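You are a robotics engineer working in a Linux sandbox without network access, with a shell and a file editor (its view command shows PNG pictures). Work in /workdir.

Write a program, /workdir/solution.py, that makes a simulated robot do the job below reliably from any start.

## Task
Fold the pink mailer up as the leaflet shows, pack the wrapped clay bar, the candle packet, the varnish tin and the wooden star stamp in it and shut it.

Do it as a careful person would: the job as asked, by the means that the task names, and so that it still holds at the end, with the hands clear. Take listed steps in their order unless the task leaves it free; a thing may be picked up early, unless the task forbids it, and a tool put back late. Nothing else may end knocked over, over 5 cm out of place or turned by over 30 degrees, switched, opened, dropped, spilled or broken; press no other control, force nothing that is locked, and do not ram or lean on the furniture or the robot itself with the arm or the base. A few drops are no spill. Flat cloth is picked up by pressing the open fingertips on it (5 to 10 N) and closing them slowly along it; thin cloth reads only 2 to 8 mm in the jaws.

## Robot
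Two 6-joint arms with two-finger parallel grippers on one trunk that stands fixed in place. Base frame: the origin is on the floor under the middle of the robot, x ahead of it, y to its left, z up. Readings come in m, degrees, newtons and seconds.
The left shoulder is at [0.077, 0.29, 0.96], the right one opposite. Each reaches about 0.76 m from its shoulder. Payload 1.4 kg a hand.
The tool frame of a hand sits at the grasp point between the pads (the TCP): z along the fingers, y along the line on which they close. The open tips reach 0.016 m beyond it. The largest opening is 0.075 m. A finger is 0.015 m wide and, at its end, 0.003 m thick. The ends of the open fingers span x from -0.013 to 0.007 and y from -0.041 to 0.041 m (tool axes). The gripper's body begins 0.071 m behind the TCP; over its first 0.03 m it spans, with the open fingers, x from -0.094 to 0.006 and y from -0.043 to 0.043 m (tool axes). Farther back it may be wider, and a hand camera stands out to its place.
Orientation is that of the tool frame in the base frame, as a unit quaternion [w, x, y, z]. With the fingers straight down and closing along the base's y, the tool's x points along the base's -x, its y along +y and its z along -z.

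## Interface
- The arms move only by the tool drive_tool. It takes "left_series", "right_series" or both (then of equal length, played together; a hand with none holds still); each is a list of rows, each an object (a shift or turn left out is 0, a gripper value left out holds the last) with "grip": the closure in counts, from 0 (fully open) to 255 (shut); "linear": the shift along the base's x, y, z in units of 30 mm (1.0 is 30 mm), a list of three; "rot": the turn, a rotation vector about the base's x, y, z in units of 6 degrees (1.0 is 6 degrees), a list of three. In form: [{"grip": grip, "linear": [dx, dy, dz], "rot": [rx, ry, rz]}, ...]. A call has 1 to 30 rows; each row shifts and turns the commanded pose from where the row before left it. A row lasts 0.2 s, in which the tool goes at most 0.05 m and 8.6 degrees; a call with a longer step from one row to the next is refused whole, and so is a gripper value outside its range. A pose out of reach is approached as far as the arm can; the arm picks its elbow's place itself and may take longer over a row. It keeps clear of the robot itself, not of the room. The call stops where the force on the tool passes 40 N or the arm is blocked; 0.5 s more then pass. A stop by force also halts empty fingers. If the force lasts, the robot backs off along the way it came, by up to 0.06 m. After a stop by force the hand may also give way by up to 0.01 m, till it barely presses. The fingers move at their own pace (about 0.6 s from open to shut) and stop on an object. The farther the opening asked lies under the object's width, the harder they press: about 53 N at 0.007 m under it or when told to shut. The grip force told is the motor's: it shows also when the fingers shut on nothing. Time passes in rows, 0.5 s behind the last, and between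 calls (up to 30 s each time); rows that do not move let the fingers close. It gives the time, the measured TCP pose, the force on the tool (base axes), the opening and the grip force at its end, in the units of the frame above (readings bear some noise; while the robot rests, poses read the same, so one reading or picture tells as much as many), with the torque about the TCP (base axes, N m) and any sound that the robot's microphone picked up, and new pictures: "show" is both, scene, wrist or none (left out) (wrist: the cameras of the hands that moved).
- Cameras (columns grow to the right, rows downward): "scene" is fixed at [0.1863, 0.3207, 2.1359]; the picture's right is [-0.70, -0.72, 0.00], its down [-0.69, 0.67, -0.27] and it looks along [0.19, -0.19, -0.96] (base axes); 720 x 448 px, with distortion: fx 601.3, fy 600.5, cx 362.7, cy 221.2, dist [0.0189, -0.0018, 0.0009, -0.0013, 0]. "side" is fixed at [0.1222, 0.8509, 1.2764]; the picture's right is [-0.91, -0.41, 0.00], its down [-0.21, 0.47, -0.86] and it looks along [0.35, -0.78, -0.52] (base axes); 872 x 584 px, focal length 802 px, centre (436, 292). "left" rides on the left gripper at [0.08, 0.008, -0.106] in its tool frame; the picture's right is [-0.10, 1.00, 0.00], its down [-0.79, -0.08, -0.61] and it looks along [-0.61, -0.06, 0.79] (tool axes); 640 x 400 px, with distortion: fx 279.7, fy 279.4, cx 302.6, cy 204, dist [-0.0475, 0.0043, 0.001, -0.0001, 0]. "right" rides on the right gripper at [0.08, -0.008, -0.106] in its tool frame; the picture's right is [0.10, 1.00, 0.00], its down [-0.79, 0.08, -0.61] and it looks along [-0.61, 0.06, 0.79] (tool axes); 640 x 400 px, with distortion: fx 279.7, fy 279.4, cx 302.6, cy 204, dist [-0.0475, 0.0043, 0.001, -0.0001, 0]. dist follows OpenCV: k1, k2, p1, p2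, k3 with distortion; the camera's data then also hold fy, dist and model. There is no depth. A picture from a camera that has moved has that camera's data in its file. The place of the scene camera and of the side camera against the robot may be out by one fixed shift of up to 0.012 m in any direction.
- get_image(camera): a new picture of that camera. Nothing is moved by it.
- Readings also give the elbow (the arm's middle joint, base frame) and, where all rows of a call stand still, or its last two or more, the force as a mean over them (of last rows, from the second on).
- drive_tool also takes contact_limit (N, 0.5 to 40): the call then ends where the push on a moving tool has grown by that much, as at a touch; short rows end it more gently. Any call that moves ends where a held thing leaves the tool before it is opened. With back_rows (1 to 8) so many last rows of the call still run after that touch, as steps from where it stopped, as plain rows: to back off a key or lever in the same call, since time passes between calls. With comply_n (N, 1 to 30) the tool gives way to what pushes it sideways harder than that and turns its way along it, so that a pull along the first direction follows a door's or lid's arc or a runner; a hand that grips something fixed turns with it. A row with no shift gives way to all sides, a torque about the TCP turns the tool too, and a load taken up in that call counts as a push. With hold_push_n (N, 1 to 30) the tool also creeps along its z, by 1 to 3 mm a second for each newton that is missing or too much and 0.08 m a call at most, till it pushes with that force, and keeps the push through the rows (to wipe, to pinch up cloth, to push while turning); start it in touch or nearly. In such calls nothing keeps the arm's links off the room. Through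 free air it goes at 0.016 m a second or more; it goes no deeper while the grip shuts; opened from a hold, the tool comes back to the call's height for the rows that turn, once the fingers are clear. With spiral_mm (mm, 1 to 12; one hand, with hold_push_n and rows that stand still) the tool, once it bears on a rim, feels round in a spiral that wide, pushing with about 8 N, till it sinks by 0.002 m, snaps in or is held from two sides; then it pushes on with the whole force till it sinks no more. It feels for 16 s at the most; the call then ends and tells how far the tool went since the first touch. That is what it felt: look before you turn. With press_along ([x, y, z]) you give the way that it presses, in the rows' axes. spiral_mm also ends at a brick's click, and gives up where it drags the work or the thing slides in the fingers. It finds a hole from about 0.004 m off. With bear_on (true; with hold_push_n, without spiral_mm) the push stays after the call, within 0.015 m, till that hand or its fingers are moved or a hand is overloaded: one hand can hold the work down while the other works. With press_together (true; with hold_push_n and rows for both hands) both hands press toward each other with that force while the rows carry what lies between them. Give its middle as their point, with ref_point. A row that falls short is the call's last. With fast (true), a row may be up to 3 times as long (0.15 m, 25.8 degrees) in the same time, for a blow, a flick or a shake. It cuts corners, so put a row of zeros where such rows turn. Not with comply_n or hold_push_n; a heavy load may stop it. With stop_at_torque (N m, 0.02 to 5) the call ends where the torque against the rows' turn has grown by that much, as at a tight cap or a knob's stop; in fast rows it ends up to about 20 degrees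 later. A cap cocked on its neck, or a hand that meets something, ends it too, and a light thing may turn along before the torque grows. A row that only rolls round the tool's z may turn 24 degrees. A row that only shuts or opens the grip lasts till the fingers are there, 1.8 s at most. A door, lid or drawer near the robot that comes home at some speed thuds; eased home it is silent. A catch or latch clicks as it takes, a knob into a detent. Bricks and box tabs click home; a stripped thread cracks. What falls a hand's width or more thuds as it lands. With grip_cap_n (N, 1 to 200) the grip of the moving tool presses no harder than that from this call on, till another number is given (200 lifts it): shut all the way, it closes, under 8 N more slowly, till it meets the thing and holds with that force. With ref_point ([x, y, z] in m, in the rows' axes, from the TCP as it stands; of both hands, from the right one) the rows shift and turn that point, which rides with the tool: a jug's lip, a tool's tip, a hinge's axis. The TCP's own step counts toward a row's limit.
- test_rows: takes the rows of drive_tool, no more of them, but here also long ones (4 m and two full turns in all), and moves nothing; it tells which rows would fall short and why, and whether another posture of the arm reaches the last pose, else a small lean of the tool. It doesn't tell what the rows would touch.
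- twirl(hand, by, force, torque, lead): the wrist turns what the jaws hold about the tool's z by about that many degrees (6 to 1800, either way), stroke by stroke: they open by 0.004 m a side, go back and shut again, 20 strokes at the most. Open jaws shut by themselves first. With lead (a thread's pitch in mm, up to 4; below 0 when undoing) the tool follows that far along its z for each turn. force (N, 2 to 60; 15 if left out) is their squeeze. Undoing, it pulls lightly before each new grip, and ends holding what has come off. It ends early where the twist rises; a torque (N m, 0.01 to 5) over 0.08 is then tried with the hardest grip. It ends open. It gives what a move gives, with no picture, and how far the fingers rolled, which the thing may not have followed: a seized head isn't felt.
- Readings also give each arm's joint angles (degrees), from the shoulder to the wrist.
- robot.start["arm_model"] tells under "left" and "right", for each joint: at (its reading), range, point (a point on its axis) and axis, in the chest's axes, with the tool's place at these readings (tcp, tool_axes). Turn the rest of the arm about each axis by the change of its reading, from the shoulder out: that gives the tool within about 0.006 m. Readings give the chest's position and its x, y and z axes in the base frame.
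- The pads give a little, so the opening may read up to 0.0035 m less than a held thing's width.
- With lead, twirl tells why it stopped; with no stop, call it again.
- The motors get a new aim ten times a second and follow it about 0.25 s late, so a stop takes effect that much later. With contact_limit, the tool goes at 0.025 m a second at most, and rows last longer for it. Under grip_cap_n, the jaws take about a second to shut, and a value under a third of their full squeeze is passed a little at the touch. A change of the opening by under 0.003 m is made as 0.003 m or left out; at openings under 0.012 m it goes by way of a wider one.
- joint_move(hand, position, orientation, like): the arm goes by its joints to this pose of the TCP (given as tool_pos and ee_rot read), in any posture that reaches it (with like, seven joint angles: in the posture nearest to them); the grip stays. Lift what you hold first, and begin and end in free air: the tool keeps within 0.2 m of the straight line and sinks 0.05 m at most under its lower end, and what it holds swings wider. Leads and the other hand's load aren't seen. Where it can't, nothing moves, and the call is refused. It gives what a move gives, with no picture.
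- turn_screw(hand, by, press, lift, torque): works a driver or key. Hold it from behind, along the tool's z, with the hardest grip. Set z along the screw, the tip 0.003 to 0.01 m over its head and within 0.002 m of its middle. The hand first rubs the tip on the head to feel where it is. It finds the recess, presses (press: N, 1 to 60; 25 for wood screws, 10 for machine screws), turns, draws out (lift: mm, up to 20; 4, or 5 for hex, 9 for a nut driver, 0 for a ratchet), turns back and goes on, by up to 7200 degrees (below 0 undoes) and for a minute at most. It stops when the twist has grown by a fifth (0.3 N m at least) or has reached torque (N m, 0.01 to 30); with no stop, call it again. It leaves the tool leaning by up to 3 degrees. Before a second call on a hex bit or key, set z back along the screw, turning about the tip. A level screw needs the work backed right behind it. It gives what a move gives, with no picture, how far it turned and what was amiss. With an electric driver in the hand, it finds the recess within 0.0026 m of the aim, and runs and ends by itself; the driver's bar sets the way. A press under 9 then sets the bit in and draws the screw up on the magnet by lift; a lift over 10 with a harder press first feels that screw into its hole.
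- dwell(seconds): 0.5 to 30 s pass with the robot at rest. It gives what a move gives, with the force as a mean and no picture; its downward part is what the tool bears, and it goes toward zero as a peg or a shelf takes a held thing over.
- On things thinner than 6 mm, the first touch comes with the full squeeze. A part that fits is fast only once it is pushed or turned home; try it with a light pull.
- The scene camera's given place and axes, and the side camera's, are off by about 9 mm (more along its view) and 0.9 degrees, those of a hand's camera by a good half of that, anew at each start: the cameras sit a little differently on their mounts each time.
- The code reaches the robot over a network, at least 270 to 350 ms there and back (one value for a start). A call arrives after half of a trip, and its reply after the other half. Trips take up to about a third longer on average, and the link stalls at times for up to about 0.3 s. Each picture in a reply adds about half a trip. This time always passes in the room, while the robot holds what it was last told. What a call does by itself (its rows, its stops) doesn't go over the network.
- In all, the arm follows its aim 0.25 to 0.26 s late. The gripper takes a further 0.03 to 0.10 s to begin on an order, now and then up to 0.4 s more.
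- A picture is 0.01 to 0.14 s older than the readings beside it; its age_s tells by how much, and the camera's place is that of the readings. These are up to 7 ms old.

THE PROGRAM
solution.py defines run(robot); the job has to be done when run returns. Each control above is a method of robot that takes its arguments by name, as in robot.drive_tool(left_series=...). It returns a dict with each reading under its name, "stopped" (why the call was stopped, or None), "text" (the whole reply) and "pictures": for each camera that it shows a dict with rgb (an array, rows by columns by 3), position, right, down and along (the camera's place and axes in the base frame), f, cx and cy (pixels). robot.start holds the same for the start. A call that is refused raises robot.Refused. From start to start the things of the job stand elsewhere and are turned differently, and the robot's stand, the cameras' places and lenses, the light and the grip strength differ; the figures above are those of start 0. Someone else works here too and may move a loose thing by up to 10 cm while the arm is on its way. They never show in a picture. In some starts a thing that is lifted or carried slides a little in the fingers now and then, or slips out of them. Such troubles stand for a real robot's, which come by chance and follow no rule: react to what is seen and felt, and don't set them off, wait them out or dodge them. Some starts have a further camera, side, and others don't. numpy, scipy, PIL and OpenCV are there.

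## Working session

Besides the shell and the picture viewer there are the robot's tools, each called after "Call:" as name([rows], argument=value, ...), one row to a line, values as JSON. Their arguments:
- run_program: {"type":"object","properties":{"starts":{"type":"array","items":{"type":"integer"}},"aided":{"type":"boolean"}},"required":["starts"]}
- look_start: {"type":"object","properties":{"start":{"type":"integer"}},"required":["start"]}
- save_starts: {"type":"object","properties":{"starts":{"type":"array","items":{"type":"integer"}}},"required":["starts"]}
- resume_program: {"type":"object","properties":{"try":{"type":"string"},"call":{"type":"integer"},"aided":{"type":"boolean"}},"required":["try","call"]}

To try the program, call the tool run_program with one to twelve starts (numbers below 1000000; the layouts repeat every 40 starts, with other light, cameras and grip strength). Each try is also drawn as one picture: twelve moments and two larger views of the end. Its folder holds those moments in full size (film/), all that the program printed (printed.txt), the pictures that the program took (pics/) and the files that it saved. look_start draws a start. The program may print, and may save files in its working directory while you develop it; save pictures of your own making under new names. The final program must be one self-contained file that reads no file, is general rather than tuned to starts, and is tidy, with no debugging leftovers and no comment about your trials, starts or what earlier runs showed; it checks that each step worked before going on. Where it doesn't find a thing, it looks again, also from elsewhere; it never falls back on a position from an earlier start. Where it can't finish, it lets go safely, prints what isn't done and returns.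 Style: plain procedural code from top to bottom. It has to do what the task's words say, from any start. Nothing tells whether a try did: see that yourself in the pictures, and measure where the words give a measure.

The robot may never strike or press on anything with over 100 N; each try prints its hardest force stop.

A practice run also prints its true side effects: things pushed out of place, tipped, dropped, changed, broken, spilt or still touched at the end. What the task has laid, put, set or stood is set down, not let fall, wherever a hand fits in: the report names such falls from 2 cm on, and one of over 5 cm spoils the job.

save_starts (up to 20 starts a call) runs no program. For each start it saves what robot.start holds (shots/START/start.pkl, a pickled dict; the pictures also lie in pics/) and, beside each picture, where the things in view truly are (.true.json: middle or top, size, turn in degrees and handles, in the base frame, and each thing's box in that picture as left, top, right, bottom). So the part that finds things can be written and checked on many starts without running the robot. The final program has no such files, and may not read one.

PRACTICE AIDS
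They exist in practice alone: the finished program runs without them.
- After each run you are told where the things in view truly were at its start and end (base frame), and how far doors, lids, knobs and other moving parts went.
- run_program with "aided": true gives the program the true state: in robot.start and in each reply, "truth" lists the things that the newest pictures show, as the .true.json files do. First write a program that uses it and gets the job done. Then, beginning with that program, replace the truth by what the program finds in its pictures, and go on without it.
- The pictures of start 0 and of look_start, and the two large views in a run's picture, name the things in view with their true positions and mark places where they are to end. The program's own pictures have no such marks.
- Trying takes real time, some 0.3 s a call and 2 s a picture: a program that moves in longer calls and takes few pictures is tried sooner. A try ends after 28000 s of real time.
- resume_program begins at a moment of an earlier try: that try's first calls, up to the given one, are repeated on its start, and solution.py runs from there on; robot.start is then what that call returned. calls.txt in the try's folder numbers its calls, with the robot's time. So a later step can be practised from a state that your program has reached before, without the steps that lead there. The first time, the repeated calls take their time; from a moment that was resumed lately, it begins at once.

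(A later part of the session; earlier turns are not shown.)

```bash
cd /workdir; ls; ls src dev runs; cat src/a_core.py
```

```text
dev
pics
runs
shots
solution.py
src
start0
tmp
dev:
__pycache__
build.py
lib.py
mosaic.py
off.py
sol.py
t1.py
t2.py
t3.py
t4.py
t5.py
t6.py
t7.py
vis.py

runs:
003_start0
004_start22
005_start22
006_start22
007_start22
008_start13
008_start22
008_start7

src:
a_core.py
b_see.py
"""Fold the pink mailer, pack the four things in it and shut it.

Lengths are in millimetres and angles in degrees throughout. The mailer's own frame has its
origin on the table under the middle of its floor, x to its right wall and y to its lid.
"""
import cv2
import numpy as np

HANDS = ("left", "right")
TABLE = 740.0
CARD = 3.0
UP = np.array([0.0, 0.0, 1.0])
S = {}


class GiveUp(Exception):
    """The job cannot go on; the text says what is not done."""


# ---------------------------------------------------------------- rotations

def turn(vector):
    return cv2.Rodrigues(np.radians(np.asarray(vector, float)))[0]


def turn_of(matrix):
    return np.degrees(cv2.Rodrigues(np.ascontiguousarray(matrix))[0].ravel())


def about_z(angle):
    return turn([0, 0, angle])


def wrap(angle):
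    return (angle + 180) % 360 - 180


def unit(v):
    return np.asarray(v, float) / np.linalg.norm(v)


def square_up(matrix):
    u, _, v = np.linalg.svd(matrix)
    return u @ v


def from_quaternion(q):
    sine = np.linalg.norm(q[1:])
    return turn(np.array(q[1:]) / max(sine, 1e-9) * 2 * np.degrees(np.arctan2(sine, q[0])))


def to_quaternion(matrix):
    v = np.radians(turn_of(matrix))
    angle = max(np.linalg.norm(v), 1e-9)
    return [float(np.cos(angle / 2))] + [float(x) for x in v / angle * np.sin(angle / 2)]


def attitude(heading, pitch=0.0, roll=0.0):
    """Fingers down, heels to the heading; pitch swings the tips there, roll swings them to its left."""
    return about_z(heading) @ turn([roll, 0, 0]) @ turn([0, -pitch, 0]) @ np.diag([-1.0, 1.0, -1.0])


# ---------------------------------------------------------------- the arms

JOINTS = [0, 1, 3, 4, 5, 6]
STIFFNESS = np.array([80.0, 80.0, 80.0, 10.0, 10.0, 10.0])       # N m per radian
DEAD_BAND = np.array([0.25, 1.3, 0.9, 0.9, 0.75, 0.55])          # lag that friction causes
SAG = np.array([0.0, 0.07, 0.1, 0.6, 0.6, 0.0])                  # degrees per N m of weight
LINK_MASS = np.array([1.47, 0.98, 0.47, 0.4, 0.6])
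TIP = np.array([0.0, 0.0, 16.0])
OPEN = 75.0
# Calibration: joint offsets, turn and shift of the base, turn and shift of the hand's camera.
CAL_SPREAD = np.array([1.2, 1.2, 0.8, 2.8, 1.2, 4.0, 0.5, 0.8, 1.0, 7, 5, 2, 0.35, 0.35, 0.35, 5, 5, 5])


def read_joints(hand):
    """The joint angles, refined with the finer reading of the tool's pose."""
    reply = S["reply"]
    place = np.array(reply[hand + "_tool_pos"]) * 1000
    q = np.array(reply[hand + "_joint angles"])[JOINTS]
    finer = solve(S[hand], place, from_quaternion(reply[hand + "_ee_rot"]), q)[0]
    return q + np.clip(finer - q, -0.05, 0.05)


def set_up_arms(robot):
    S.clear()
    S.update(robot=robot, reply=robot.start)
    chest = np.array(robot.start["chest position"]) * 1000
    for hand in HANDS:
        model = robot.start["arm_model"][hand]
        axis = np.array(model["axis"])[JOINTS]
        S[hand] = arm = dict(
            at=np.array(model["at"])[JOINTS], limits=np.array(model["range"])[JOINTS],
            point=np.array(model["point"])[JOINTS] * 1000 + chest,
            axis=axis / np.linalg.norm(axis, axis=1)[:, None],
            tcp=np.array(model["tcp"]) * 1000 + chest, axes=square_up(np.array(model["tool_axes"]).T),
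            cal=np.zeros(18), dead=DEAD_BAND.copy(), bias=np.zeros(6), drag=np.zeros(6),
            push=np.zeros(3), width=OPEN, lags=[])
        arm["q"] = read_joints(hand)
        arm["sent"] = chain(arm, arm["q"])[:2]
        lens = robot.start["pictures"][hand]
        place, axes = arm["sent"]
        arm["mount"] = (axes.T @ (np.array(lens["position"]) * 1000 - place),
                        axes.T @ square_up(np.c_[lens["right"], lens["down"], lens["along"]]))


def chain(arm, q):
    """Place and axes of the TCP by the arm's model, and a point on each joint with its axis."""
    axes, shift = np.eye(3), np.zeros(3)
    points, lines = np.empty((6, 3)), np.empty((6, 3))
    for i in range(6):
        points[i], lines[i] = axes @ arm["point"][i] + shift, axes @ arm["axis"][i]
        axes = axes @ turn(arm["axis"][i] * (q[i] - arm["at"][i]))
        shift = points[i] - axes @ arm["point"][i]
    return axes @ arm["tcp"] + shift, axes @ arm["axes"], points, lines


def solve(arm, place, axes, q):
    """Joint angles near q that put the model's TCP there, and by how much they miss."""
    q = np.array(q, float)
    for _ in range(40):
        p, a, points, lines = chain(arm, q)
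        miss = np.r_[place - p, np.radians(turn_of(axes @ a.T)) * 200]
        if np.linalg.norm(miss) < 0.01:
            break
        jacobian = np.vstack([np.cross(lines, p - points).T, lines.T * 200])
        step = jacobian.T @ np.linalg.solve(jacobian @ jacobian.T + 4 * np.eye(6), miss)
        q += np.degrees(step * min(1, 0.3 / np.abs(step).max()))
    return q, np.linalg.norm(miss)


def sag(arm, q):
    _, axes, p, lines = chain(arm, q)
    centres = np.array([(p[1] + p[2]) / 2, (p[2] + p[3]) / 2, (p[3] + p[4]) / 2, p[4], p[5] + 20 * axes[:, 2]])
    torque = np.zeros(6)
    for j in range(1, 5):
        lever = LINK_MASS[j - 1:] @ (centres[j - 1:] - p[j]) / 1000
        torque[j] = 9.81 * (lever[0] * lines[j, 1] - lever[1] * lines[j, 0])
    return SAG * torque


BASE_PIVOT = np.array([430.0, 0.0, TABLE])


def true_pose(arm, q, cal=None):
    """Where the fingertips truly are at these readings, and the tool's axes."""
    cal = arm["cal"] if cal is None else cal
    place, axes = chain(arm, q + cal[:6] + sag(arm, q))[:2]
    base = turn(cal[6:9])
    return base @ (place + axes @ TIP - BASE_PIVOT) + BASE_PIVOT + cal[9:12], base @ axes


def camera_pose(arm, q, cal=None):
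    cal = arm["cal"] if cal is None else cal
    tip, axes = true_pose(arm, q, cal)
    return tip + axes @ (arm["mount"][0] + cal[15:18] - TIP), axes @ turn(cal[12:15]) @ arm["mount"][1]


def joints_for(arm, tip, axes, near=None):
    """The readings at which the fingertips are truly there, and the room left to the joints' ends."""
    cal = arm["cal"]
    base = turn(cal[6:9])
    axes = base.T @ axes
    place = base.T @ (tip - BASE_PIVOT - cal[9:12]) + BASE_PIVOT - axes @ TIP
    if near is None:
        wrist = place - axes @ [44.0, 0.0, 166.0] - arm["point"][0]
        bearing = np.degrees(np.arctan2(wrist[1], wrist[0]))
        heel = np.degrees(np.arctan2(-axes[1, 0], -axes[0, 0]))
        near = np.array([bearing * arm["axis"][0, 2], 45.0, 95.0, 30.0, 90.0, 0.0])
        near[5] = -wrap(heel - bearing) * arm["axis"][0, 2]
    q, miss = solve(arm, place, axes, near)
    q = q - cal[:6] - sag(arm, q - cal[:6])
    room = np.minimum(q - arm["limits"][:, 0], arm["limits"][:, 1] - q)
    room[2] -= 12
    return q, room.min() if miss < 0.1 else -90.0


def tip_now(hand):
    return true_pose(S[hand], read_joints(hand))


def tip_meant(hand):
    return true_pose(S[hand], S[hand]["q"])


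# ---------------------------------------------------------------- moving

def to(tip=None, axes=None, width=None, push=(0, 0, 0), free=False):
    """A waypoint: place of the fingertips, tool axes, opening, and the force that the tips are to exert.

    A free waypoint is approached by the joints rather than along a line."""
    return dict(tip=tip, axes=axes, width=width, push=np.array(push, float), free=free)


def yield_of(arm, q, push):
    """How far the joints give under a force at the fingertips."""
    place, axes, points, lines = chain(arm, q)
    return np.degrees(np.cross(lines, place + axes @ TIP - points) @ push / 1000 / STIFFNESS)


def plan_leg(arm, start, goal, count):
    """The rows of one leg: joint angles, force and opening for each."""
    q, push, width = start
    tip, axes = true_pose(arm, q)
    end_tip = tip if goal["tip"] is None else np.asarray(goal["tip"], float)
    end_axes = axes if goal["axes"] is None else goal["axes"]
    width = width if goal["width"] is None else goal["width"]
    swing = turn_of(end_axes @ axes.T)
    end_q, room = joints_for(arm, end_tip, end_axes, None if goal["free"] else q)
    rows = []
    for k in np.arange(1, count + 1) / count:
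        if goal["free"]:
            now = q + (end_q - q) * k
        else:
            now, left = joints_for(arm, tip + (end_tip - tip) * k, turn(swing * k) @ axes, rows[-1][0] if rows else q)
            room = min(room, left)
        rows.append((now, push + (goal["push"] - push) * k, width))
    if room < 0:
        raise GiveUp("a pose that the job needs is out of reach")
    return rows


def leg_length(arm, start, goal, step, swing):
    poses = [true_pose(arm, start[0])] + [true_pose(arm, row[0]) for row in plan_leg(arm, start, goal, 3)]
    far = max(np.linalg.norm(b[0] - a[0]) for a, b in zip(poses, poses[1:])) * 3
    wide = max(np.linalg.norm(turn_of(b[1] @ a[1].T)) for a, b in zip(poses, poses[1:])) * 3
    firm = np.linalg.norm(goal["push"] - start[1]) / 4
    return int(np.ceil(max(far / step, wide / swing, firm, 1) - 1e-6))


def move(left=None, right=None, step=30.0, swing=7.0, rest=0, show=None):
    """Take one or both hands through their waypoints together; step and swing are the pace of a row."""
    ways = {hand: way if isinstance(way, list) else [way]
            for hand, way in zip(HANDS, (left, right)) if way is not None}
    plans = {hand: [(S[hand]["q"], S[hand]["push"], S[hand]["width"])] for hand in ways}
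    for leg in range(max(map(len, ways.values()))):
        goals = {hand: way[leg] if leg < len(way) else to(push=way[-1]["push"]) for hand, way in ways.items()}
        count = max(leg_length(S[hand], plans[hand][-1], goals[hand], step, swing) for hand in ways)
        for hand in ways:
            plans[hand] += plan_leg(S[hand], plans[hand][-1], goals[hand], count)
    aims = {hand: [aim_for(S[hand], *row) for row in plan[1:] + plan[-1:] * rest] for hand, plan in plans.items()}
    return send(aims, show)


def aim_for(arm, q, push, width):
    """The pose to command so that the soft joints come to q against friction and the force."""
    arm["drag"] = np.clip(arm["drag"] + (q - arm["q"]) / 0.15, -1, 1)
    arm.update(q=q, push=push, width=width)
    aim = q + arm["drag"] * arm["dead"] + arm["bias"] + yield_of(arm, q, push)
    arm["aim"] = np.clip(aim, arm["limits"][:, 0] + 0.5, arm["limits"][:, 1] - 0.5)
    return chain(arm, arm["aim"])[:2] + (width,)


def send(aims, show=None):
    series = {hand: [] for hand in aims}
    for poses in zip(*aims.values()):
        steps = [(place - S[hand]["sent"][0], turn_of(axes @ S[hand]["sent"][1].T))
                 for hand, (place, axes, _) in zip(aims, poses)]
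        parts = int(max(max(np.linalg.norm(d) / 49.5, np.linalg.norm(r) / 8.5) for d, r in steps)) + 1
        for hand, (place, axes, width), (d, r) in zip(aims, poses, steps):
            series[hand] += [dict(linear=(d / parts / 30).tolist(), rot=(r / parts / 6).tolist(),
                                  grip=int(round(255 * (1 - width / OPEN))))] * parts
            S[hand]["sent"] = (place, axes)
    total = len(next(iter(series.values())))
    for first in range(0, total, 30):
        extra = dict(show=show) if show and first + 30 >= total else {}
        reply = call("drive_tool", **{hand + "_series": rows[first:first + 30] for hand, rows in series.items()}, **extra)
        if reply["stopped"] or "out of reach" in reply["text"]:
            for hand in aims:
                take_stock(hand)
            return False
    return True


def call(name, **arguments):
    reply = getattr(S["robot"], name)(**arguments)
    if "clock" in reply:
        S["reply"] = reply
    return reply


def take_stock(hand):
    """After a move that was cut short, go on from where the arm is."""
    arm = S[hand]
    arm.update(q=read_joints(hand), push=np.zeros(3), drag=np.zeros(6))
    arm["sent"] = chain(arm, arm["q"])[:2]


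def anchor(hand):
    """Set the commanded pose outright, in free air, so that the rows count from a known place."""
    arm = S[hand]
    place, axes = chain(arm, arm["q"])[:2]
    like = np.insert(arm["q"], 2, 0.0).tolist()
    call("joint_move", hand=hand, position=(place / 1000).tolist(), orientation=to_quaternion(axes), like=like)
    arm.update(sent=(place, axes), aim=arm["q"].copy(), drag=np.zeros(6))


def learn_friction(hand):
    """Refit each joint's lag from the moves that ended in free air."""
    arm = S[hand]
    arm["lags"].append((arm["drag"].copy(), arm["aim"] - read_joints(hand)))
    drag, lag = (np.array(x) for x in zip(*arm["lags"][-24:]))
    for j in range(6):
        sure = np.abs(drag[:, j]) > 0.99
        rows = np.vstack([np.c_[drag[sure, j], np.ones(sure.sum())], np.eye(2)])
        arm["dead"][j], arm["bias"][j] = np.linalg.lstsq(rows, np.r_[lag[sure, j], DEAD_BAND[j], 0], rcond=None)[0]
```

```bash
cd /workdir; cat src/b_see.py; cat dev/build.py dev/off.py dev/mosaic.py
```

```text
# ---------------------------------------------------------------- cameras

def view_of(name, picture):
    """A picture with its lens, and the best known place and axes of its camera."""
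    view = dict(name=name, rgb=picture["rgb"].astype(np.float32), lens=np.array(picture.get("dist", [0.0] * 5)),
                focus=np.array([picture["f"], picture.get("fy", picture["f"])]),
                centre=np.array([picture["cx"], picture["cy"]]))
    if name in HANDS:
        view["q"] = read_joints(name)
        view["pose"] = camera_pose(S[name], view["q"])
    else:
        view["pose"] = S.get(name + " pose") or (
            np.array(picture["position"]) * 1000, square_up(np.c_[picture["right"], picture["down"], picture["along"]]))
    smooth = cv2.GaussianBlur(view["rgb"], (0, 0), 0.7)
    view["pink"], view["grey"] = smooth[..., 0] - smooth[..., 1], smooth.mean(2)
    return view


def look(name):
    return view_of(name, call("get_image", camera=name)["pictures"][name])


def project(view, points, pose=None):
    place, axes = pose or view["pose"]
    c = (np.asarray(points, float) - place) @ axes
    depth = np.maximum(c[..., 2], 1.0)
    x, y = c[..., 0] / depth, c[..., 1] / depth
    k1, k2, p1, p2 = view["lens"][:4]
    r = np.minimum(x * x + y * y, 4.0)
    k = 1 + k1 * r + k2 * r * r
    return np.stack([x * k + 2 * p1 * x * y + p2 * (r + 2 * x * x),
                     y * k + p1 * (r + 2 * y * y) + 2 * p2 * x * y], -1) * view["focus"] + view["centre"]


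def sample(image, pixels, outside=0.0):
    pixels = np.asarray(pixels, np.float32)
    return cv2.remap(image, pixels[..., 0], pixels[..., 1], cv2.INTER_LINEAR, borderValue=(outside,) * 3)


def fit(errors, x, rounds=3, soft=1.0, plain=0):
    """Least squares that ignores outliers, except among the last `plain` errors; gives x and its covariance."""
    x = np.array(x, float)
    for _ in range(rounds):
        now = errors(x)
        slopes = np.array([errors(x + 0.01 * e) - now for e in np.eye(len(x))]).T / 0.01
        step = np.zeros(len(x))
        for widen in (4, 2, 1, 1):
            weight = 1 / np.sqrt(1 + ((now + slopes @ step) / soft / widen) ** 2)
            weight[len(now) - plain:] = 1
            weighted = slopes * weight[:, None]
            normal = weighted.T @ weighted + 1e-9 * np.eye(len(x))
            step = -np.linalg.solve(normal, weighted.T @ (now * weight))
        x += step
    return x, np.linalg.inv(normal)


# ---------------------------------------------------------------- the flat blank

HALF_OUTLINE = np.array([
    (0, -104.5), (7, -107.5), (10.5, -115.2), (91, -115.2), (92, -113.3), (117.8, -111.4), (143.3, -97.5),
    (143.3, -63), (139.5, -58.7), (153.5, -57.9), (153.5, -54.3), (217, -50.8), (217, -41), (219.7, -38.5),
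    (219.7, -20.5), (217, -18), (217, 18), (219.7, 20.5), (219.7, 38.5), (217, 41), (217, 50.8), (153.5, 54.3),
    (153.5, 57.9), (139.5, 58.7), (143.3, 63), (143.3, 97.5), (117.8, 111.4), (92, 113.3), (86, 117),
    (98.7, 122.6), (109.5, 131.2), (117.5, 140.2), (124.3, 149.3), (133, 164), (133, 200.7), (84, 217.5),
    (83, 224), (78.5, 226), (78.5, 254), (76.5, 262.5), (72, 269.8), (65, 275.2), (56, 277.4), (0, 277.4)])
OUTLINE = np.vstack([HALF_OUTLINE, (HALF_OUTLINE * [-1, 1])[-2:0:-1]])


def along_edges(corners, gap=4.0):
    """Points along the longer sides of an anticlockwise polygon, and the outward normal at each."""
    points, normals = [], []
    for a, b in zip(corners, np.roll(corners, -1, 0)):
        length = np.linalg.norm(b - a)
        if length >= 7:
            count, way = max(1, int((length - 3) / gap)), (b - a) / length
            points += [a + way * (1.5 + (i + 0.5) * (length - 3) / count) for i in range(count)]
            normals += [(way[1], -way[0])] * count
    return np.array(points), np.array(normals)


def placed(box, points):
    """From the mailer's frame to the robot's; box is its x, y and turn."""
    return np.asarray(points, float) @ about_z(box[2]).T + [box[0], box[1], TABLE]


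def blank_edges(box):
    points, normals = along_edges(OUTLINE)
    rim = np.c_[points, np.full(len(points), CARD)]
    outward = np.c_[normals, np.zeros(len(points))]
    return placed(box, rim), outward @ about_z(box[2]).T, np.cross(outward, UP) @ about_z(box[2]).T


def find_edges(view, edges, pose, reach):
    """For each point of an outline, the nearest step from pink to not pink across it."""
    points, outward, along = edges
    pixels = project(view, points, pose)
    way = project(view, points + along, pose) - pixels
    across = np.c_[way[:, 1], -way[:, 0]] / (np.linalg.norm(way, axis=1)[:, None] + 1e-9)
    across *= np.sign((across * (project(view, points + outward, pose) - pixels)).sum(1))[:, None]
    offsets = np.arange(-reach - 4, reach + 4.01, 0.5)
    line = pixels[:, None] + offsets[None, :, None] * across[:, None]
    pink, grey = sample(view["pink"], line), sample(view["grey"], line)
    drop = pink[:, 6:-10] - pink[:, 10:-6]
    clean = (pink[:, 2:-14] > 20) & (pink[:, 14:-2] < 0.55 * pink[:, 2:-14]) & (grey[:, 16:] > 0.42 * grey[:, :-16])
    offsets = offsets[8:-8]
    score = np.where(clean, drop, 0) * (1 - 0.3 * np.abs(offsets) / reach)
    best, rows = np.clip(score.argmax(1), 1, len(offsets) - 2), np.arange(len(points))
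    a, b, c = drop[rows, best - 1], drop[rows, best], drop[rows, best + 1]
    found = pixels + (offsets[best] + 0.5 * np.clip(0.5 * (a - c) / np.minimum(a - 2 * b + c, -1e-3), -1, 1))[:, None] * across
    ahead = (points - pose[0]) @ pose[1]
    good = (score[rows, best] > 7) & (np.hypot(ahead[:, 0], ahead[:, 1]) < 1.6 * ahead[:, 2])
    good &= ((found > 4) & (found < np.array(view["pink"].shape[::-1]) - 5)).all(1)
    return good, found[good], across[good]


def fit_camera(view, box, reaches, spread):
    """Turn and shift a camera till the blank's outline fits its picture; gives the pose and the edges met."""
    edges, (place, axes), x = blank_edges(box), view["pose"], np.zeros(6)
    for reach in reaches:
        good, found, across = find_edges(view, edges, (place + x[3:], turn(x[:3]) @ axes), reach)
        if good.sum() < 30:
            return None

        def errors(x):
            missed = project(view, edges[0][good], (place + x[3:], turn(x[:3]) @ axes)) - found
            return np.r_[(missed * across).sum(1), x / spread * reach / 2]
        x = fit(errors, x, 1, max(0.4, reach / 6), 6)[0]
    close = np.abs(errors(x)[:-6]) < 1
    if close.sum() < max(60, 0.7 * len(close)):
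        return None
    return (place + x[3:], turn(x[:3]) @ axes), (np.nonzero(good)[0][close], found[close], across[close])


def from_above(view, image, gap, height, outside=0.0):
    """The table as a map: rows run along x and columns along y."""
    xs, ys = np.arange(-50, 1000, gap), np.arange(-800, 800, gap)
    grid = np.stack(np.meshgrid(xs, ys, [TABLE + height], indexing="ij"), -1)[:, :, 0]
    return sample(image, project(view, grid), outside), xs, ys


def pinkness(view):
    """1 on the mailer's colour, -1 on the table and its like, 0 on what may hide either."""
    red, green, blue = np.moveaxis(cv2.GaussianBlur(view["rgb"], (0, 0), 1.0) + 1, 2, 0)
    pink = (red > 1.22 * green) & (red > 70) & (blue > 0.8 * green) & (blue < 0.95 * red)
    return np.where(pink, 1.0, np.where((red > 75) & (red < 1.17 * green) & (red < 215), -1.0, 0.0)).astype(np.float32)


def search_blank(view, gap=6.0):
    """The best match of the flat blank anywhere on the table: its pose, and the share of it that is seen."""
    chart, xs, ys = from_above(view, pinkness(view), gap, CARD)
    half = int(300 / gap)
    chart = cv2.copyMakeBorder(chart, half, half, half, half, cv2.BORDER_CONSTANT)
    best = (-1.0, None)
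    for angle in range(-180, 180, 5):
        shape = np.zeros((2 * half + 1, 2 * half + 1), np.float32)
        corners = (OUTLINE @ about_z(angle)[:2, :2].T / gap + half)[:, ::-1]
        cv2.fillPoly(shape, [np.round(corners * 8).astype(np.int32)], 1.0, shift=3)
        match = cv2.matchTemplate(chart, shape, cv2.TM_CCORR) / shape.sum()
        i, j = np.unravel_index(match.argmax(), match.shape)
        best = max(best, (match[i, j], (xs[i], ys[j], angle)))
    return np.array(best[1], float), best[0]


def fit_blank(views, box, reaches=(12, 8, 5, 3, 2)):
    """Shift and turn the flat blank till its outline fits the pictures; None where it does not."""
    rim = blank_edges((0, 0, 0))[0] - [0, 0, TABLE]
    for reach in reaches:
        met = [(view, *find_edges(view, blank_edges(box), view["pose"], reach)) for view in views]
        if sum(good.sum() for _, good, _, _ in met) < 40:
            return None

        def errors(x):
            return np.concatenate([((project(view, placed(x, rim[good])) - found) * across).sum(1)
                                   for view, good, found, across in met])
        box = fit(errors, box, 1, max(0.5, reach / 6))[0]
    return box if (np.abs(errors(box)) < 2).mean() > 0.6 else None


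# ---------------------------------------------------------------- calibration

FINGER_CORNERS = np.array([[6.3, -39.0, 15.8], [6.3, 39.0, 15.8]])


def find_fingertip(grey, guess):
    """The peak of the dark finger near a pixel."""
    left, top = int(guess[0]) - 40, int(guess[1]) - 45
    patch = cv2.resize(grey[top:top + 95, left:left + 80], None, fx=4, fy=4)
    dark, light = np.percentile(patch, 6), np.percentile(patch, 65)
    count, labels, stats, _ = cv2.connectedComponentsWithStats((patch < (dark + light) / 2).astype(np.uint8))
    if count < 2 or light < 1.5 * dark:
        return None
    finger = 1 + np.argmax(stats[1:, cv2.CC_STAT_AREA])
    peak = stats[finger, cv2.CC_STAT_TOP]
    columns = np.nonzero(labels[peak + 4:peak + 12] == finger)[1]
    if peak < 2 or not 3 < len(columns) / 32 < 12:
        return None
    return np.array([left + (columns.mean() + 0.5) / 4 - 0.5, top + (peak + 1) / 4 - 0.5])


def mounted(arm, cal):
    return arm["mount"][0] + cal[15:18], turn(cal[12:15]) @ arm["mount"][1]


def find_fingertips(hand, views):
    """The open fingertips' pixels; the brightest of several pictures has a clean background."""
    grey = np.max([view["grey"] for view in views], 0)
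    tips = [find_fingertip(grey, guess) for guess in project(views[0], FINGER_CORNERS, S[hand]["mount"])]
    return None if tips[0] is None or tips[1] is None else np.array(tips)


def calibrate(sightings, fingertips, box):
    """Fit both arms' errors and the blank's pose to the edges that the hands' cameras met."""
    rim = blank_edges((0, 0, 0))[0] - [0, 0, TABLE]

    def errors(x):
        parts, cals = [], dict(zip(HANDS, (x[:18], x[18:36])))
        for view, (index, found, across) in sightings:
            pose = camera_pose(S[view["name"]], view["q"], cals[view["name"]])
            missed = ((project(view, placed(x[36:], rim[index]), pose) - found) * across).sum(1)
            parts.append(missed * np.sqrt(12 / len(index)))
        for hand, (view, pixels) in fingertips.items():
            parts.append((project(view, FINGER_CORNERS, mounted(S[hand], cals[hand])) - pixels).ravel() / 0.4)
        return np.concatenate(parts + [x[:18] / CAL_SPREAD, x[18:36] / CAL_SPREAD])
    x = fit(errors, np.r_[S["left"]["cal"], S["right"]["cal"], box], 3, 2.0, 36 + 4 * len(fingertips))[0]
    S["left"]["cal"], S["right"]["cal"] = x[:18], x[18:36]
    return x[36:]
import sys,glob
src=''.join(open(f).read() for f in sorted(glob.glob('/workdir/src/*.py')))
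open('/workdir/dev/sol.py','w').write(src)
if len(sys.argv)>1:
    src+=open('/workdir/dev/hooks.py').read()+open(sys.argv[1]).read()
open('/workdir/solution.py','w').write(src)
import sys,pickle,json,glob,time; sys.path.insert(0,'/workdir/dev')
import numpy as np, cv2
np.set_printoptions(precision=1, suppress=True, linewidth=200)
from sol import *
class Fake:
    def __init__(s,n): s.start=pickle.load(open(f'/workdir/shots/{n}/start.pkl','rb'))
def truth(n):
    T={}
    for f in glob.glob(f'/workdir/shots/{n}/pics/*.true.json'):
        for t in json.load(open(f))['things']: T[t['name']]=t
    return T
import sys,cv2,numpy as np
# usage: out cols scale [crop x0,y0,x1,y1 or -] files...
out,cols,sc,crop=sys.argv[1],int(sys.argv[2]),float(sys.argv[3]),sys.argv[4]
ims=[]
for f in sys.argv[5:]:
    im=cv2.imread(f)
    if crop!='-':
        a=[int(x) for x in crop.split(',')]; im=im[a[1]:a[3],a[0]:a[2]]
    im=cv2.resize(im,None,fx=sc,fy=sc,interpolation=cv2.INTER_AREA if sc<1 else cv2.INTER_CUBIC)
    cv2.putText(im,f.split('/')[-1][:-4],(4,16),0,0.55,(0,255,255),1,cv2.LINE_AA); ims.append(im)
H=max(i.shape[0] for i in ims);W=max(i.shape[1] for i in ims)
ims=[cv2.copyMakeBorder(i,0,H-i.shape[0],0,W-i.shape[1],0) for i in ims]
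while len(ims)%cols: ims.append(np.zeros_like(ims[0]))
cv2.imwrite(out,np.vstack([np.hstack(ims[i:i+cols]) for i in range(0,len(ims),cols)]))
```

```bash
cd /workdir; ls start0 start0/pics shots/22 shots/22/pics runs/007_start22 runs/008_start22 tmp; cat shots/22/pics/*scene*.true.json | head -c 5000; cat runs/007_start22/printed.txt | tail -50
```

```text
runs/007_start22:
a0.png
a1.png
calls.txt
film
film.png
l0.png
l1.png
log.pkl
out.txt
pics
printed.txt
solution.py

runs/008_start22:
calls.txt
data.pkl
film
film.png
log.pkl
out.txt
pics
printed.txt
solution.py

shots/22:
pics
start.pkl

shots/22/pics:
000_left.json
000_left.png
000_left.true.json
000_right.json
000_right.png
000_right.true.json
000_scene.json
000_scene.png
000_scene.true.json
000_side.json
000_side.png
000_side.true.json

start0:
pics

start0/pics:
000_left.json
000_left.png
000_right.json
000_right.png
000_scene.json
000_scene.png
000_side.json
000_side.png

tmp:
a.png
b.png
m0.png
m1.png
pnp.pkl
template.png
{"time_s": 0.0, "things": [{"name": "pink mailer", "centre": [0.428, 0.029, 0.741], "size": [0.186, 0.113, 0.003], "yaw": -97.0, "tilt": 0, "foot_top_z": [0.74, 0.743], "box": [265, 217, 355, 284]}, {"name": "wrapped clay bar", "centre": [0.529, 0.364, 0.749], "size": [0.062, 0.04, 0.018], "yaw": -45.0, "tilt": 0, "foot_top_z": [0.74, 0.758], "box": [141, 249, 171, 280]}, {"name": "pink mailer inside", "top": [0.432, 0.029, 0.743], "size": [0.142, 0.086], "yaw": -97.0}, {"name": "candle packet", "centre": [0.503, 0.287, 0.749], "size": [0.06, 0.03, 0.018], "yaw": -161.0, "tilt": 0, "foot_top_z": [0.74, 0.758]}, {"name": "varnish tin", "centre": [0.566, -0.176, 0.749], "size": [0.039, 0.039, 0.019], "yaw": 106.0, "tilt": 0, "foot_top_z": [0.74, 0.759], "box": [359, 157, 376, 175]}, {"name": "wooden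 star stamp", "centre": [0.494, -0.242, 0.749], "size": [0.034, 0.034, 0.018], "yaw": 118.0, "tilt": 0, "foot_top_z": [0.74, 0.758], "box": [394, 173, 414, 192]}, {"name": "pink mailer left front ear", "centre": [0.358, 0.154, 0.741], "handles": [[0.364, 0.173, 0.741]], "moves": "turns", "axis": [0.99, -0.13, 0.0], "pivot": [0.353, 0.129, 0.741], "now": -0.0, "shut_open": [90.0, 0.0], "box": [255, 285, 283, 310]}, {"name": "pink mailer left wall top", "centre": [0.447, 0.184, 0.741], "moves": "turns", "axis": [0.99, -0.13, 0.0], "pivot": [0.447, 0.18, 0.741], "now": 0.0, "shut_open": [90.0, 0.0], "box": [241, 259, 250, 290]}, {"name": "pink mailer left outer wall", "centre": [0.443, 0.151, 0.741], "moves": "turns", "axis": [0.99, -0.13, 0.0], "pivot": [0.439, 0.122, 0.741], "now": -0.0, "shut_open": [90.0, 0.0], "box": [239, 237, 276, 291]}, {"name": "pink mailer left inner wall", "centre": [0.451, 0.216, 0.741], "handles": [[0.454, 0.237, 0.741]], "moves": "turns", "axis": [0.99, -0.13, 0.0], "pivot": [0.448, 0.187, 0.741], "now": 0.0, "shut_open": [90.0, 0.0], "box": [218, 260, 247, 295]}, {"name": "pink mailer left back ear", "centre": [0.526, 0.132, 0.741], "handles": [[0.525, 0.152, 0.741]], "moves": "turns", "axis": [0.99, -0.13, 0.0], "pivot": [0.525, 0.107, 0.741], "now": 0.0, "shut_open": [90.0, 0.0], "box": [245, 215, 266, 239]}, {"name": "pink mailer front wall", "centre": [0.343, 0.04, 0.741], "moves": "turns", "axis": [0.13, 0.99, 0.0], "pivot": [0.372, 0.036, 0.741], "now": 0.0, "shut_open": [90.0, 0.0], "box": [277, 263, 360, 308]}, {"name": "pink mailer back wall", "centre": [0.513, 0.018, 0.741], "moves": "turns", "axis": [-0.13, -0.99, 0.0], "pivot": [0.484, 0.022, 0.741], "now": -0.0, "shut_open": [90.0, 0.0], "box": [260, 194, 341, 237]}, {"name": "pink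 mailer left lid wing", "centre": [0.611, 0.11, 0.741], "handles": [[0.625, 0.129, 0.741]], "moves": "turns", "axis": [0.99, -0.13, 0.0], "pivot": [0.605, 0.089, 0.741], "now": 0.0, "shut_open": [90.0, 0.0], "box": [236, 174, 263, 212]}, {"name": "pink mailer right front ear", "centre": [0.329, -0.074, 0.741], "handles": [[0.331, -0.094, 0.741]], "moves": "turns", "axis": [-0.99, 0.13, 0.0], "pivot": [0.33, -0.049, 0.741], "now": -0.0, "shut_open": [90.0, 0.0], "box": [354, 259, 380, 286]}, {"name": "pink mailer lid", "centre": [0.597, 0.008, 0.741], "moves": "turns", "axis": [-0.13, -0.99, 0.0], "pivot": [0.542, 0.015, 0.741], "now": -0.0, "shut_open": [90.0, 0.0], "box": [253, 155, 331, 213]}]}
```

View /workdir/start0/pics/000_side.png

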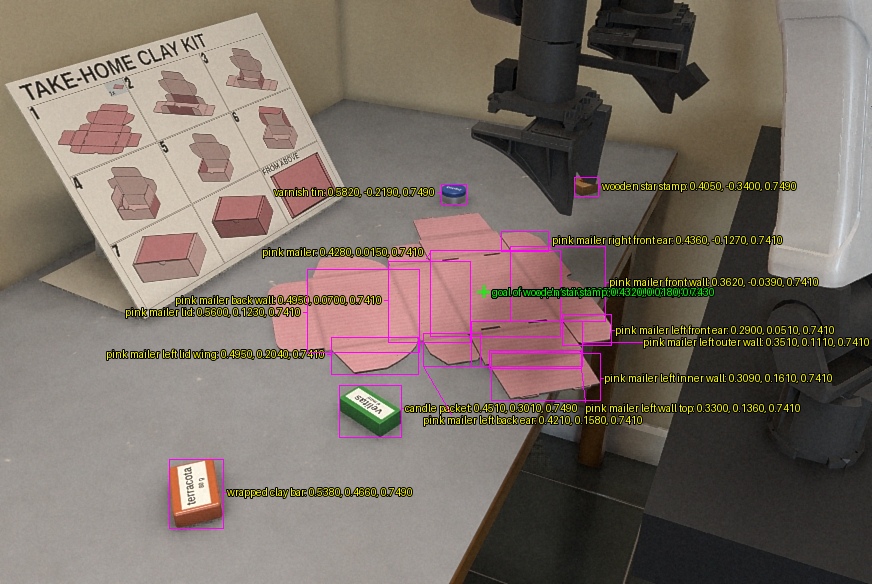

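```bash
cd /workdir; cat runs/008_start22/solution.py; cat dev/lib.py | sed -n 1,200p
```

```text
import sys; sys.path.insert(0,'/workdir/dev')
from lib import *
def run(robot):
    tofile()
    b=Bot(robot); A=arms()
    c,yaw=b.M()
    rng=np.random.default_rng(1)
    data=[]
    park={'left':([0.25,0.48,0.98],tool(0)),'right':([0.25,-0.48,0.98],tool(0))}
    b.go(**park,step=0.045)
    for h,sg in (('left',-1),('right',1)):
        k=0
        while k<36:
            R=tool(sg*rng.uniform(-10,110),rng.uniform(-15,45),rng.uniform(-30,30))
            p=np.array([rng.uniform(0.33,0.5),rng.uniform(-0.12,0.12)+c[1]-sg*0.03,rng.uniform(0.81,0.92)])
            q,e=A[h].ik(p,R)
            cam=p+R@np.array([0.08,0,-0.106])
            if e>1e-3 or A[h].margin(q).min()<10 or cam[2]<0.84 or cam[0]<0.24 or R[2,2]>-0.65: continue
            k+=1
            r=b.go(**{h:(p,R,0 if k%3 else 255)},wait=3,step=0.04,show='wrist')
            data.append(dict(h=h,cmd=b.cmd[h],q=b.q(h),pose=b.pose(h),pic=r['pictures'][h],w=r[h+'_width'],F=b.force(h),T=r[h+'_torque']))
        b.go(**{h:[(b.cmd[h][0]*[1,1,0]+[0,0,0.98],None),park[h]]},step=0.045)
    pickle.dump(dict(data=data,T=b.T,scene=b.pic('scene'),side=b.pic('side'),model=robot.start['arm_model']),open('data.pkl','wb'))
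import numpy as np, cv2, pickle, json
from scipy.spatial.transform import Rotation as Rot, Slerp
np.set_printoptions(precision=4, suppress=True, linewidth=200)
def qR(q): return Rot.from_quat([q[1],q[2],q[3],q[0]]).as_matrix()
def Rq(R):
    q=Rot.from_matrix(R).as_quat(); return [float(q[3]),float(q[0]),float(q[1]),float(q[2])]
def rv(v): return Rot.from_rotvec(np.radians(v)).as_matrix()
def Rx(a): return rv([a,0,0])
def Ry(a): return rv([0,a,0])
def Rz(a): return rv([0,0,a])
def logR(R): return np.degrees(Rot.from_matrix(R).as_rotvec())
DOWN=np.diag([-1.,1,-1])
def tool(yaw=0,pitch=0,roll=0):
    """yaw: heading of the tool's -x (heel) side; pitch>0: fingers point toward the heading; roll about heading"""
    return Rz(yaw)@Rx(roll)@Ry(-pitch)@DOWN
J=[0,1,3,4,5,6]
class Arm:
    def __init__(s,m,chest=np.array([0,0,0.96])):
        s.at=np.array(m['at'])[J]; s.rng=np.array(m['range'])[J]; s.pt=np.array(m['point'])[J]+chest
        s.ax=np.array(m['axis'])[J]; s.ax/=np.linalg.norm(s.ax,axis=1)[:,None]; s.tcp=np.array(m['tcp'])+chest
        U,_,V=np.linalg.svd(np.array(m['tool_axes']).T); s.R0=U@V
    def fk(s,q,full=False):
        R=np.eye(3);t=np.zeros(3);P=[];A=[]
        for i in range(6):
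            P.append(R@s.pt[i]+t);A.append(R@s.ax[i])
            Ri=cv2.Rodrigues(s.ax[i]*np.radians(q[i]-s.at[i]))[0]
            t=t+R@(s.pt[i]-Ri@s.pt[i]);R=R@Ri
        p=R@s.tcp+t
        if full: return p,R@s.R0,np.array(P),np.array(A)
        return p,R@s.R0
    def jac(s,q):
        p,R,P,A=s.fk(q,True)
        return np.vstack([np.cross(A,p-P).T,A.T])
    def ik(s,p,R,q0=None,clip=False):
        q=np.array(s.at if q0 is None else q0,float)
        for it in range(60):
            pp,RR,P,A=s.fk(q,True)
            e=np.r_[p-pp,cv2.Rodrigues(R@RR.T)[0].ravel()*0.2]
            if np.linalg.norm(e)<1e-5: break
            Jm=np.vstack([np.cross(A,pp-P).T,A.T*0.2])
            d=Jm.T@np.linalg.solve(Jm@Jm.T+1e-5*np.eye(6),e)
            d*=min(1,0.35/np.abs(d).max())
            q+=np.degrees(d)
            if clip: q=np.clip(q,s.rng[:,0],s.rng[:,1])
        return q,np.linalg.norm(e)
    def margin(s,q): return np.minimum(q-s.rng[:,0],s.rng[:,1]-q)
def arms():
    st=pickle.load(open('/workdir/shots/0/start.pkl','rb'))
    return {h:Arm(st['arm_model'][h]) for h in ('left','right')}
SHORT={'left wall top':'LT','left inner wall':'LI','left outer wall':'LO','left front ear':'LFE','left back ear':'LBE','front wall':'F','back wall':'B','left lid wing':'LW','right front ear':'RFE','lid':'LID','tuck flap':'TK','right lid wing':'RW','right back ear':'RBE','right outer wall':'RO','right wall top':'RT','right inner wall':'RI'}
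class Bot:
    def __init__(s,robot,cmd=None):
        s.r=robot; s.last=robot.start; s.n=0; s.T={}; s.log=[]
        s.cmd=cmd or {h:s.pose(h) for h in ('left','right')}
        s.upd(robot.start)
    def pose(s,h): return np.array(s.last[h+'_tool_pos']),qR(s.last[h+'_ee_rot'])
    def q(s,h): return np.array(s.last[h+'_joint angles'])[J]
    def force(s,h): return np.array(s.last[h+'_ft_force'])
    def upd(s,r):
        if 'clock' in r: s.last=r
        s.seen=[]
        for t in r.get('truth') or []: s.T[t['name']]=t; s.seen.append(t['name'])
        return r
    def M(s):
        m=s.T['pink mailer']; return np.array([*m['centre'][:2],0.74]),m['yaw']
    def angles(s):
        m=s.T['pink mailer']
        return f"M{m['centre']} y{m['yaw']:.0f} t{m['tilt']} "+' '.join(f"{SHORT[n[12:]]}={s.T[n]['now']:.0f}" for n in s.seen if n[12:] in SHORT and abs(s.T[n]['now'])>0.5)
    def rows(s,h,way,step,turn):
        """way: list of (p,R[,grip]); returns per-waypoint row counts"""
        p,R=s.cmd[h]; ns=[]
        for w in way:
            p2=p if w[0] is None else np.array(w[0]); R2=R if w[1] is None else w[1]
            ns.append(max(1,int(np.ceil(max(np.linalg.norm(p2-p)/step,np.linalg.norm(logR(R2@R.T))/turn)-1e-9)))); p,R=p2,R2
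        return ns
    def go(s,left=None,right=None,step=0.03,turn=8,wait=0,tag='',show=None,quiet=False,**kw):
        ways={h:(w if isinstance(w,list) else [w]) for h,w in (('left',left),('right',right)) if w is not None}
        L=max(len(w) for w in ways.values())
        for h in ways: ways[h]=ways[h]+[(None,None)]*(L-len(ways[h]))
        ns=np.max([s.rows(h,w,step,turn) for h,w in ways.items()],0)
        ser={};poses={}
        for h,way in ways.items():
            p,R=s.cmd[h]; ser[h]=[]; poses[h]=[]
            for w,n in zip(way,ns):
                p2=p if w[0] is None else np.array(w[0],float); R2=R if w[1] is None else w[1]
                d=(p2-p)/n; r=logR(R2@R.T)/n
                for i in range(n):
                    row={'linear':[float(x) for x in d/0.03],'rot':[float(x) for x in r/6]}
                    if len(w)>2 and w[2] is not None: row['grip']=int(w[2])
                    ser[h].append(row); poses[h].append((p+d*(i+1),rv(r*(i+1))@R))
                p,R=p2,R2
            for i in range(wait): ser[h].append({'linear':[0,0,0]}); poses[h].append((p,R))
        N=len(next(iter(ser.values())))
        for i in range(0,N,30):
            k=dict(kw)
            if show and i+30>=N: k['show']=show
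            r=s.upd(s.r.drive_tool(**{h+'_series':v[i:i+30] for h,v in ser.items()},**k)); s.n+=1
            for h in ways: s.cmd[h]=poses[h][min(N,i+30)-1]
            if r['stopped'] :
                pass
                for h in ways: s.cmd[h]=s.pose(h)
                break
        if not quiet: s.report(tag,list(ways))
        s.save()
        return r
    def save(s):
        s.log.append(dict(n=s.n,cmd=dict(s.cmd),last={k:v for k,v in s.last.items() if k not in('pictures',)}))
        pickle.dump(s.log,open('log.pkl','wb'))
    def report(s,tag,hs):
        o=f"[{s.n}] {s.last['clock']:.0f}s {tag}"
        for h in hs:
            p,R=s.pose(h)
            o+=f" | {h[0]} p{np.round(p*1000,1)} e{np.round((p-s.cmd[h][0])*1000,1)} er{np.round(logR(R@s.cmd[h][1].T),1)} F{s.force(h)} w{s.last[h+'_width']*1000:.1f}"
        ex=[l for l in s.last['text'].split('\n') if not l.startswith(('left_','right_','clock','chest','left joints','right joints'))]
        print(o,'|',s.angles() if s.T else '',*[e.replace('; the commanded pose now lies on the row\'s line, as far along as the tool got','').replace('the force on the tool changed by as much as was asked','touch') for e in ex])
    def pic(s,cam,name=None):
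        r=s.upd(s.r.get_image(camera=cam)); s.n+=1
        p=r['pictures'][cam]
        if name: cv2.imwrite(name+'.png',p['rgb'][:,:,::-1])
        return p
import sys
def tofile():
    sys.stdout=open('out.txt','w',buffering=1)
def resume(robot,run,n):
    L=pickle.load(open(f'/workdir/runs/{run}/log.pkl','rb'))
    e=[x for x in L if x['n']<=n][-1]
    b=Bot(robot,cmd=e['cmd']); b.n=n; b.log=[x for x in L if x['n']<=n]
    for x in b.log:
        for t in x['last'].get('truth') or []: b.T[t['name']]=t
    b.upd(robot.start)
    return b
TIP=np.array([0,0,0.016])
def settle(b,h,p,R=None,n=3,tol=0.0012,mask=(1,1,1),quiet=True):
    for i in range(n):
        pp,RR=b.pose(h); e=(np.array(p)-pp)*np.array(mask)
        if np.linalg.norm(e)<tol: break
        b.go(**{h:(b.cmd[h][0]+e,None)},tag='settle',quiet=quiet)
def nudge(b,h,d,tag='',g=None,**k): return b.go(**{h:(b.cmd[h][0]+np.array(d)/1000,None,g)},tag=tag or str(d),**k)
def G(w): return int(round(255*(1-w/75.)))
```

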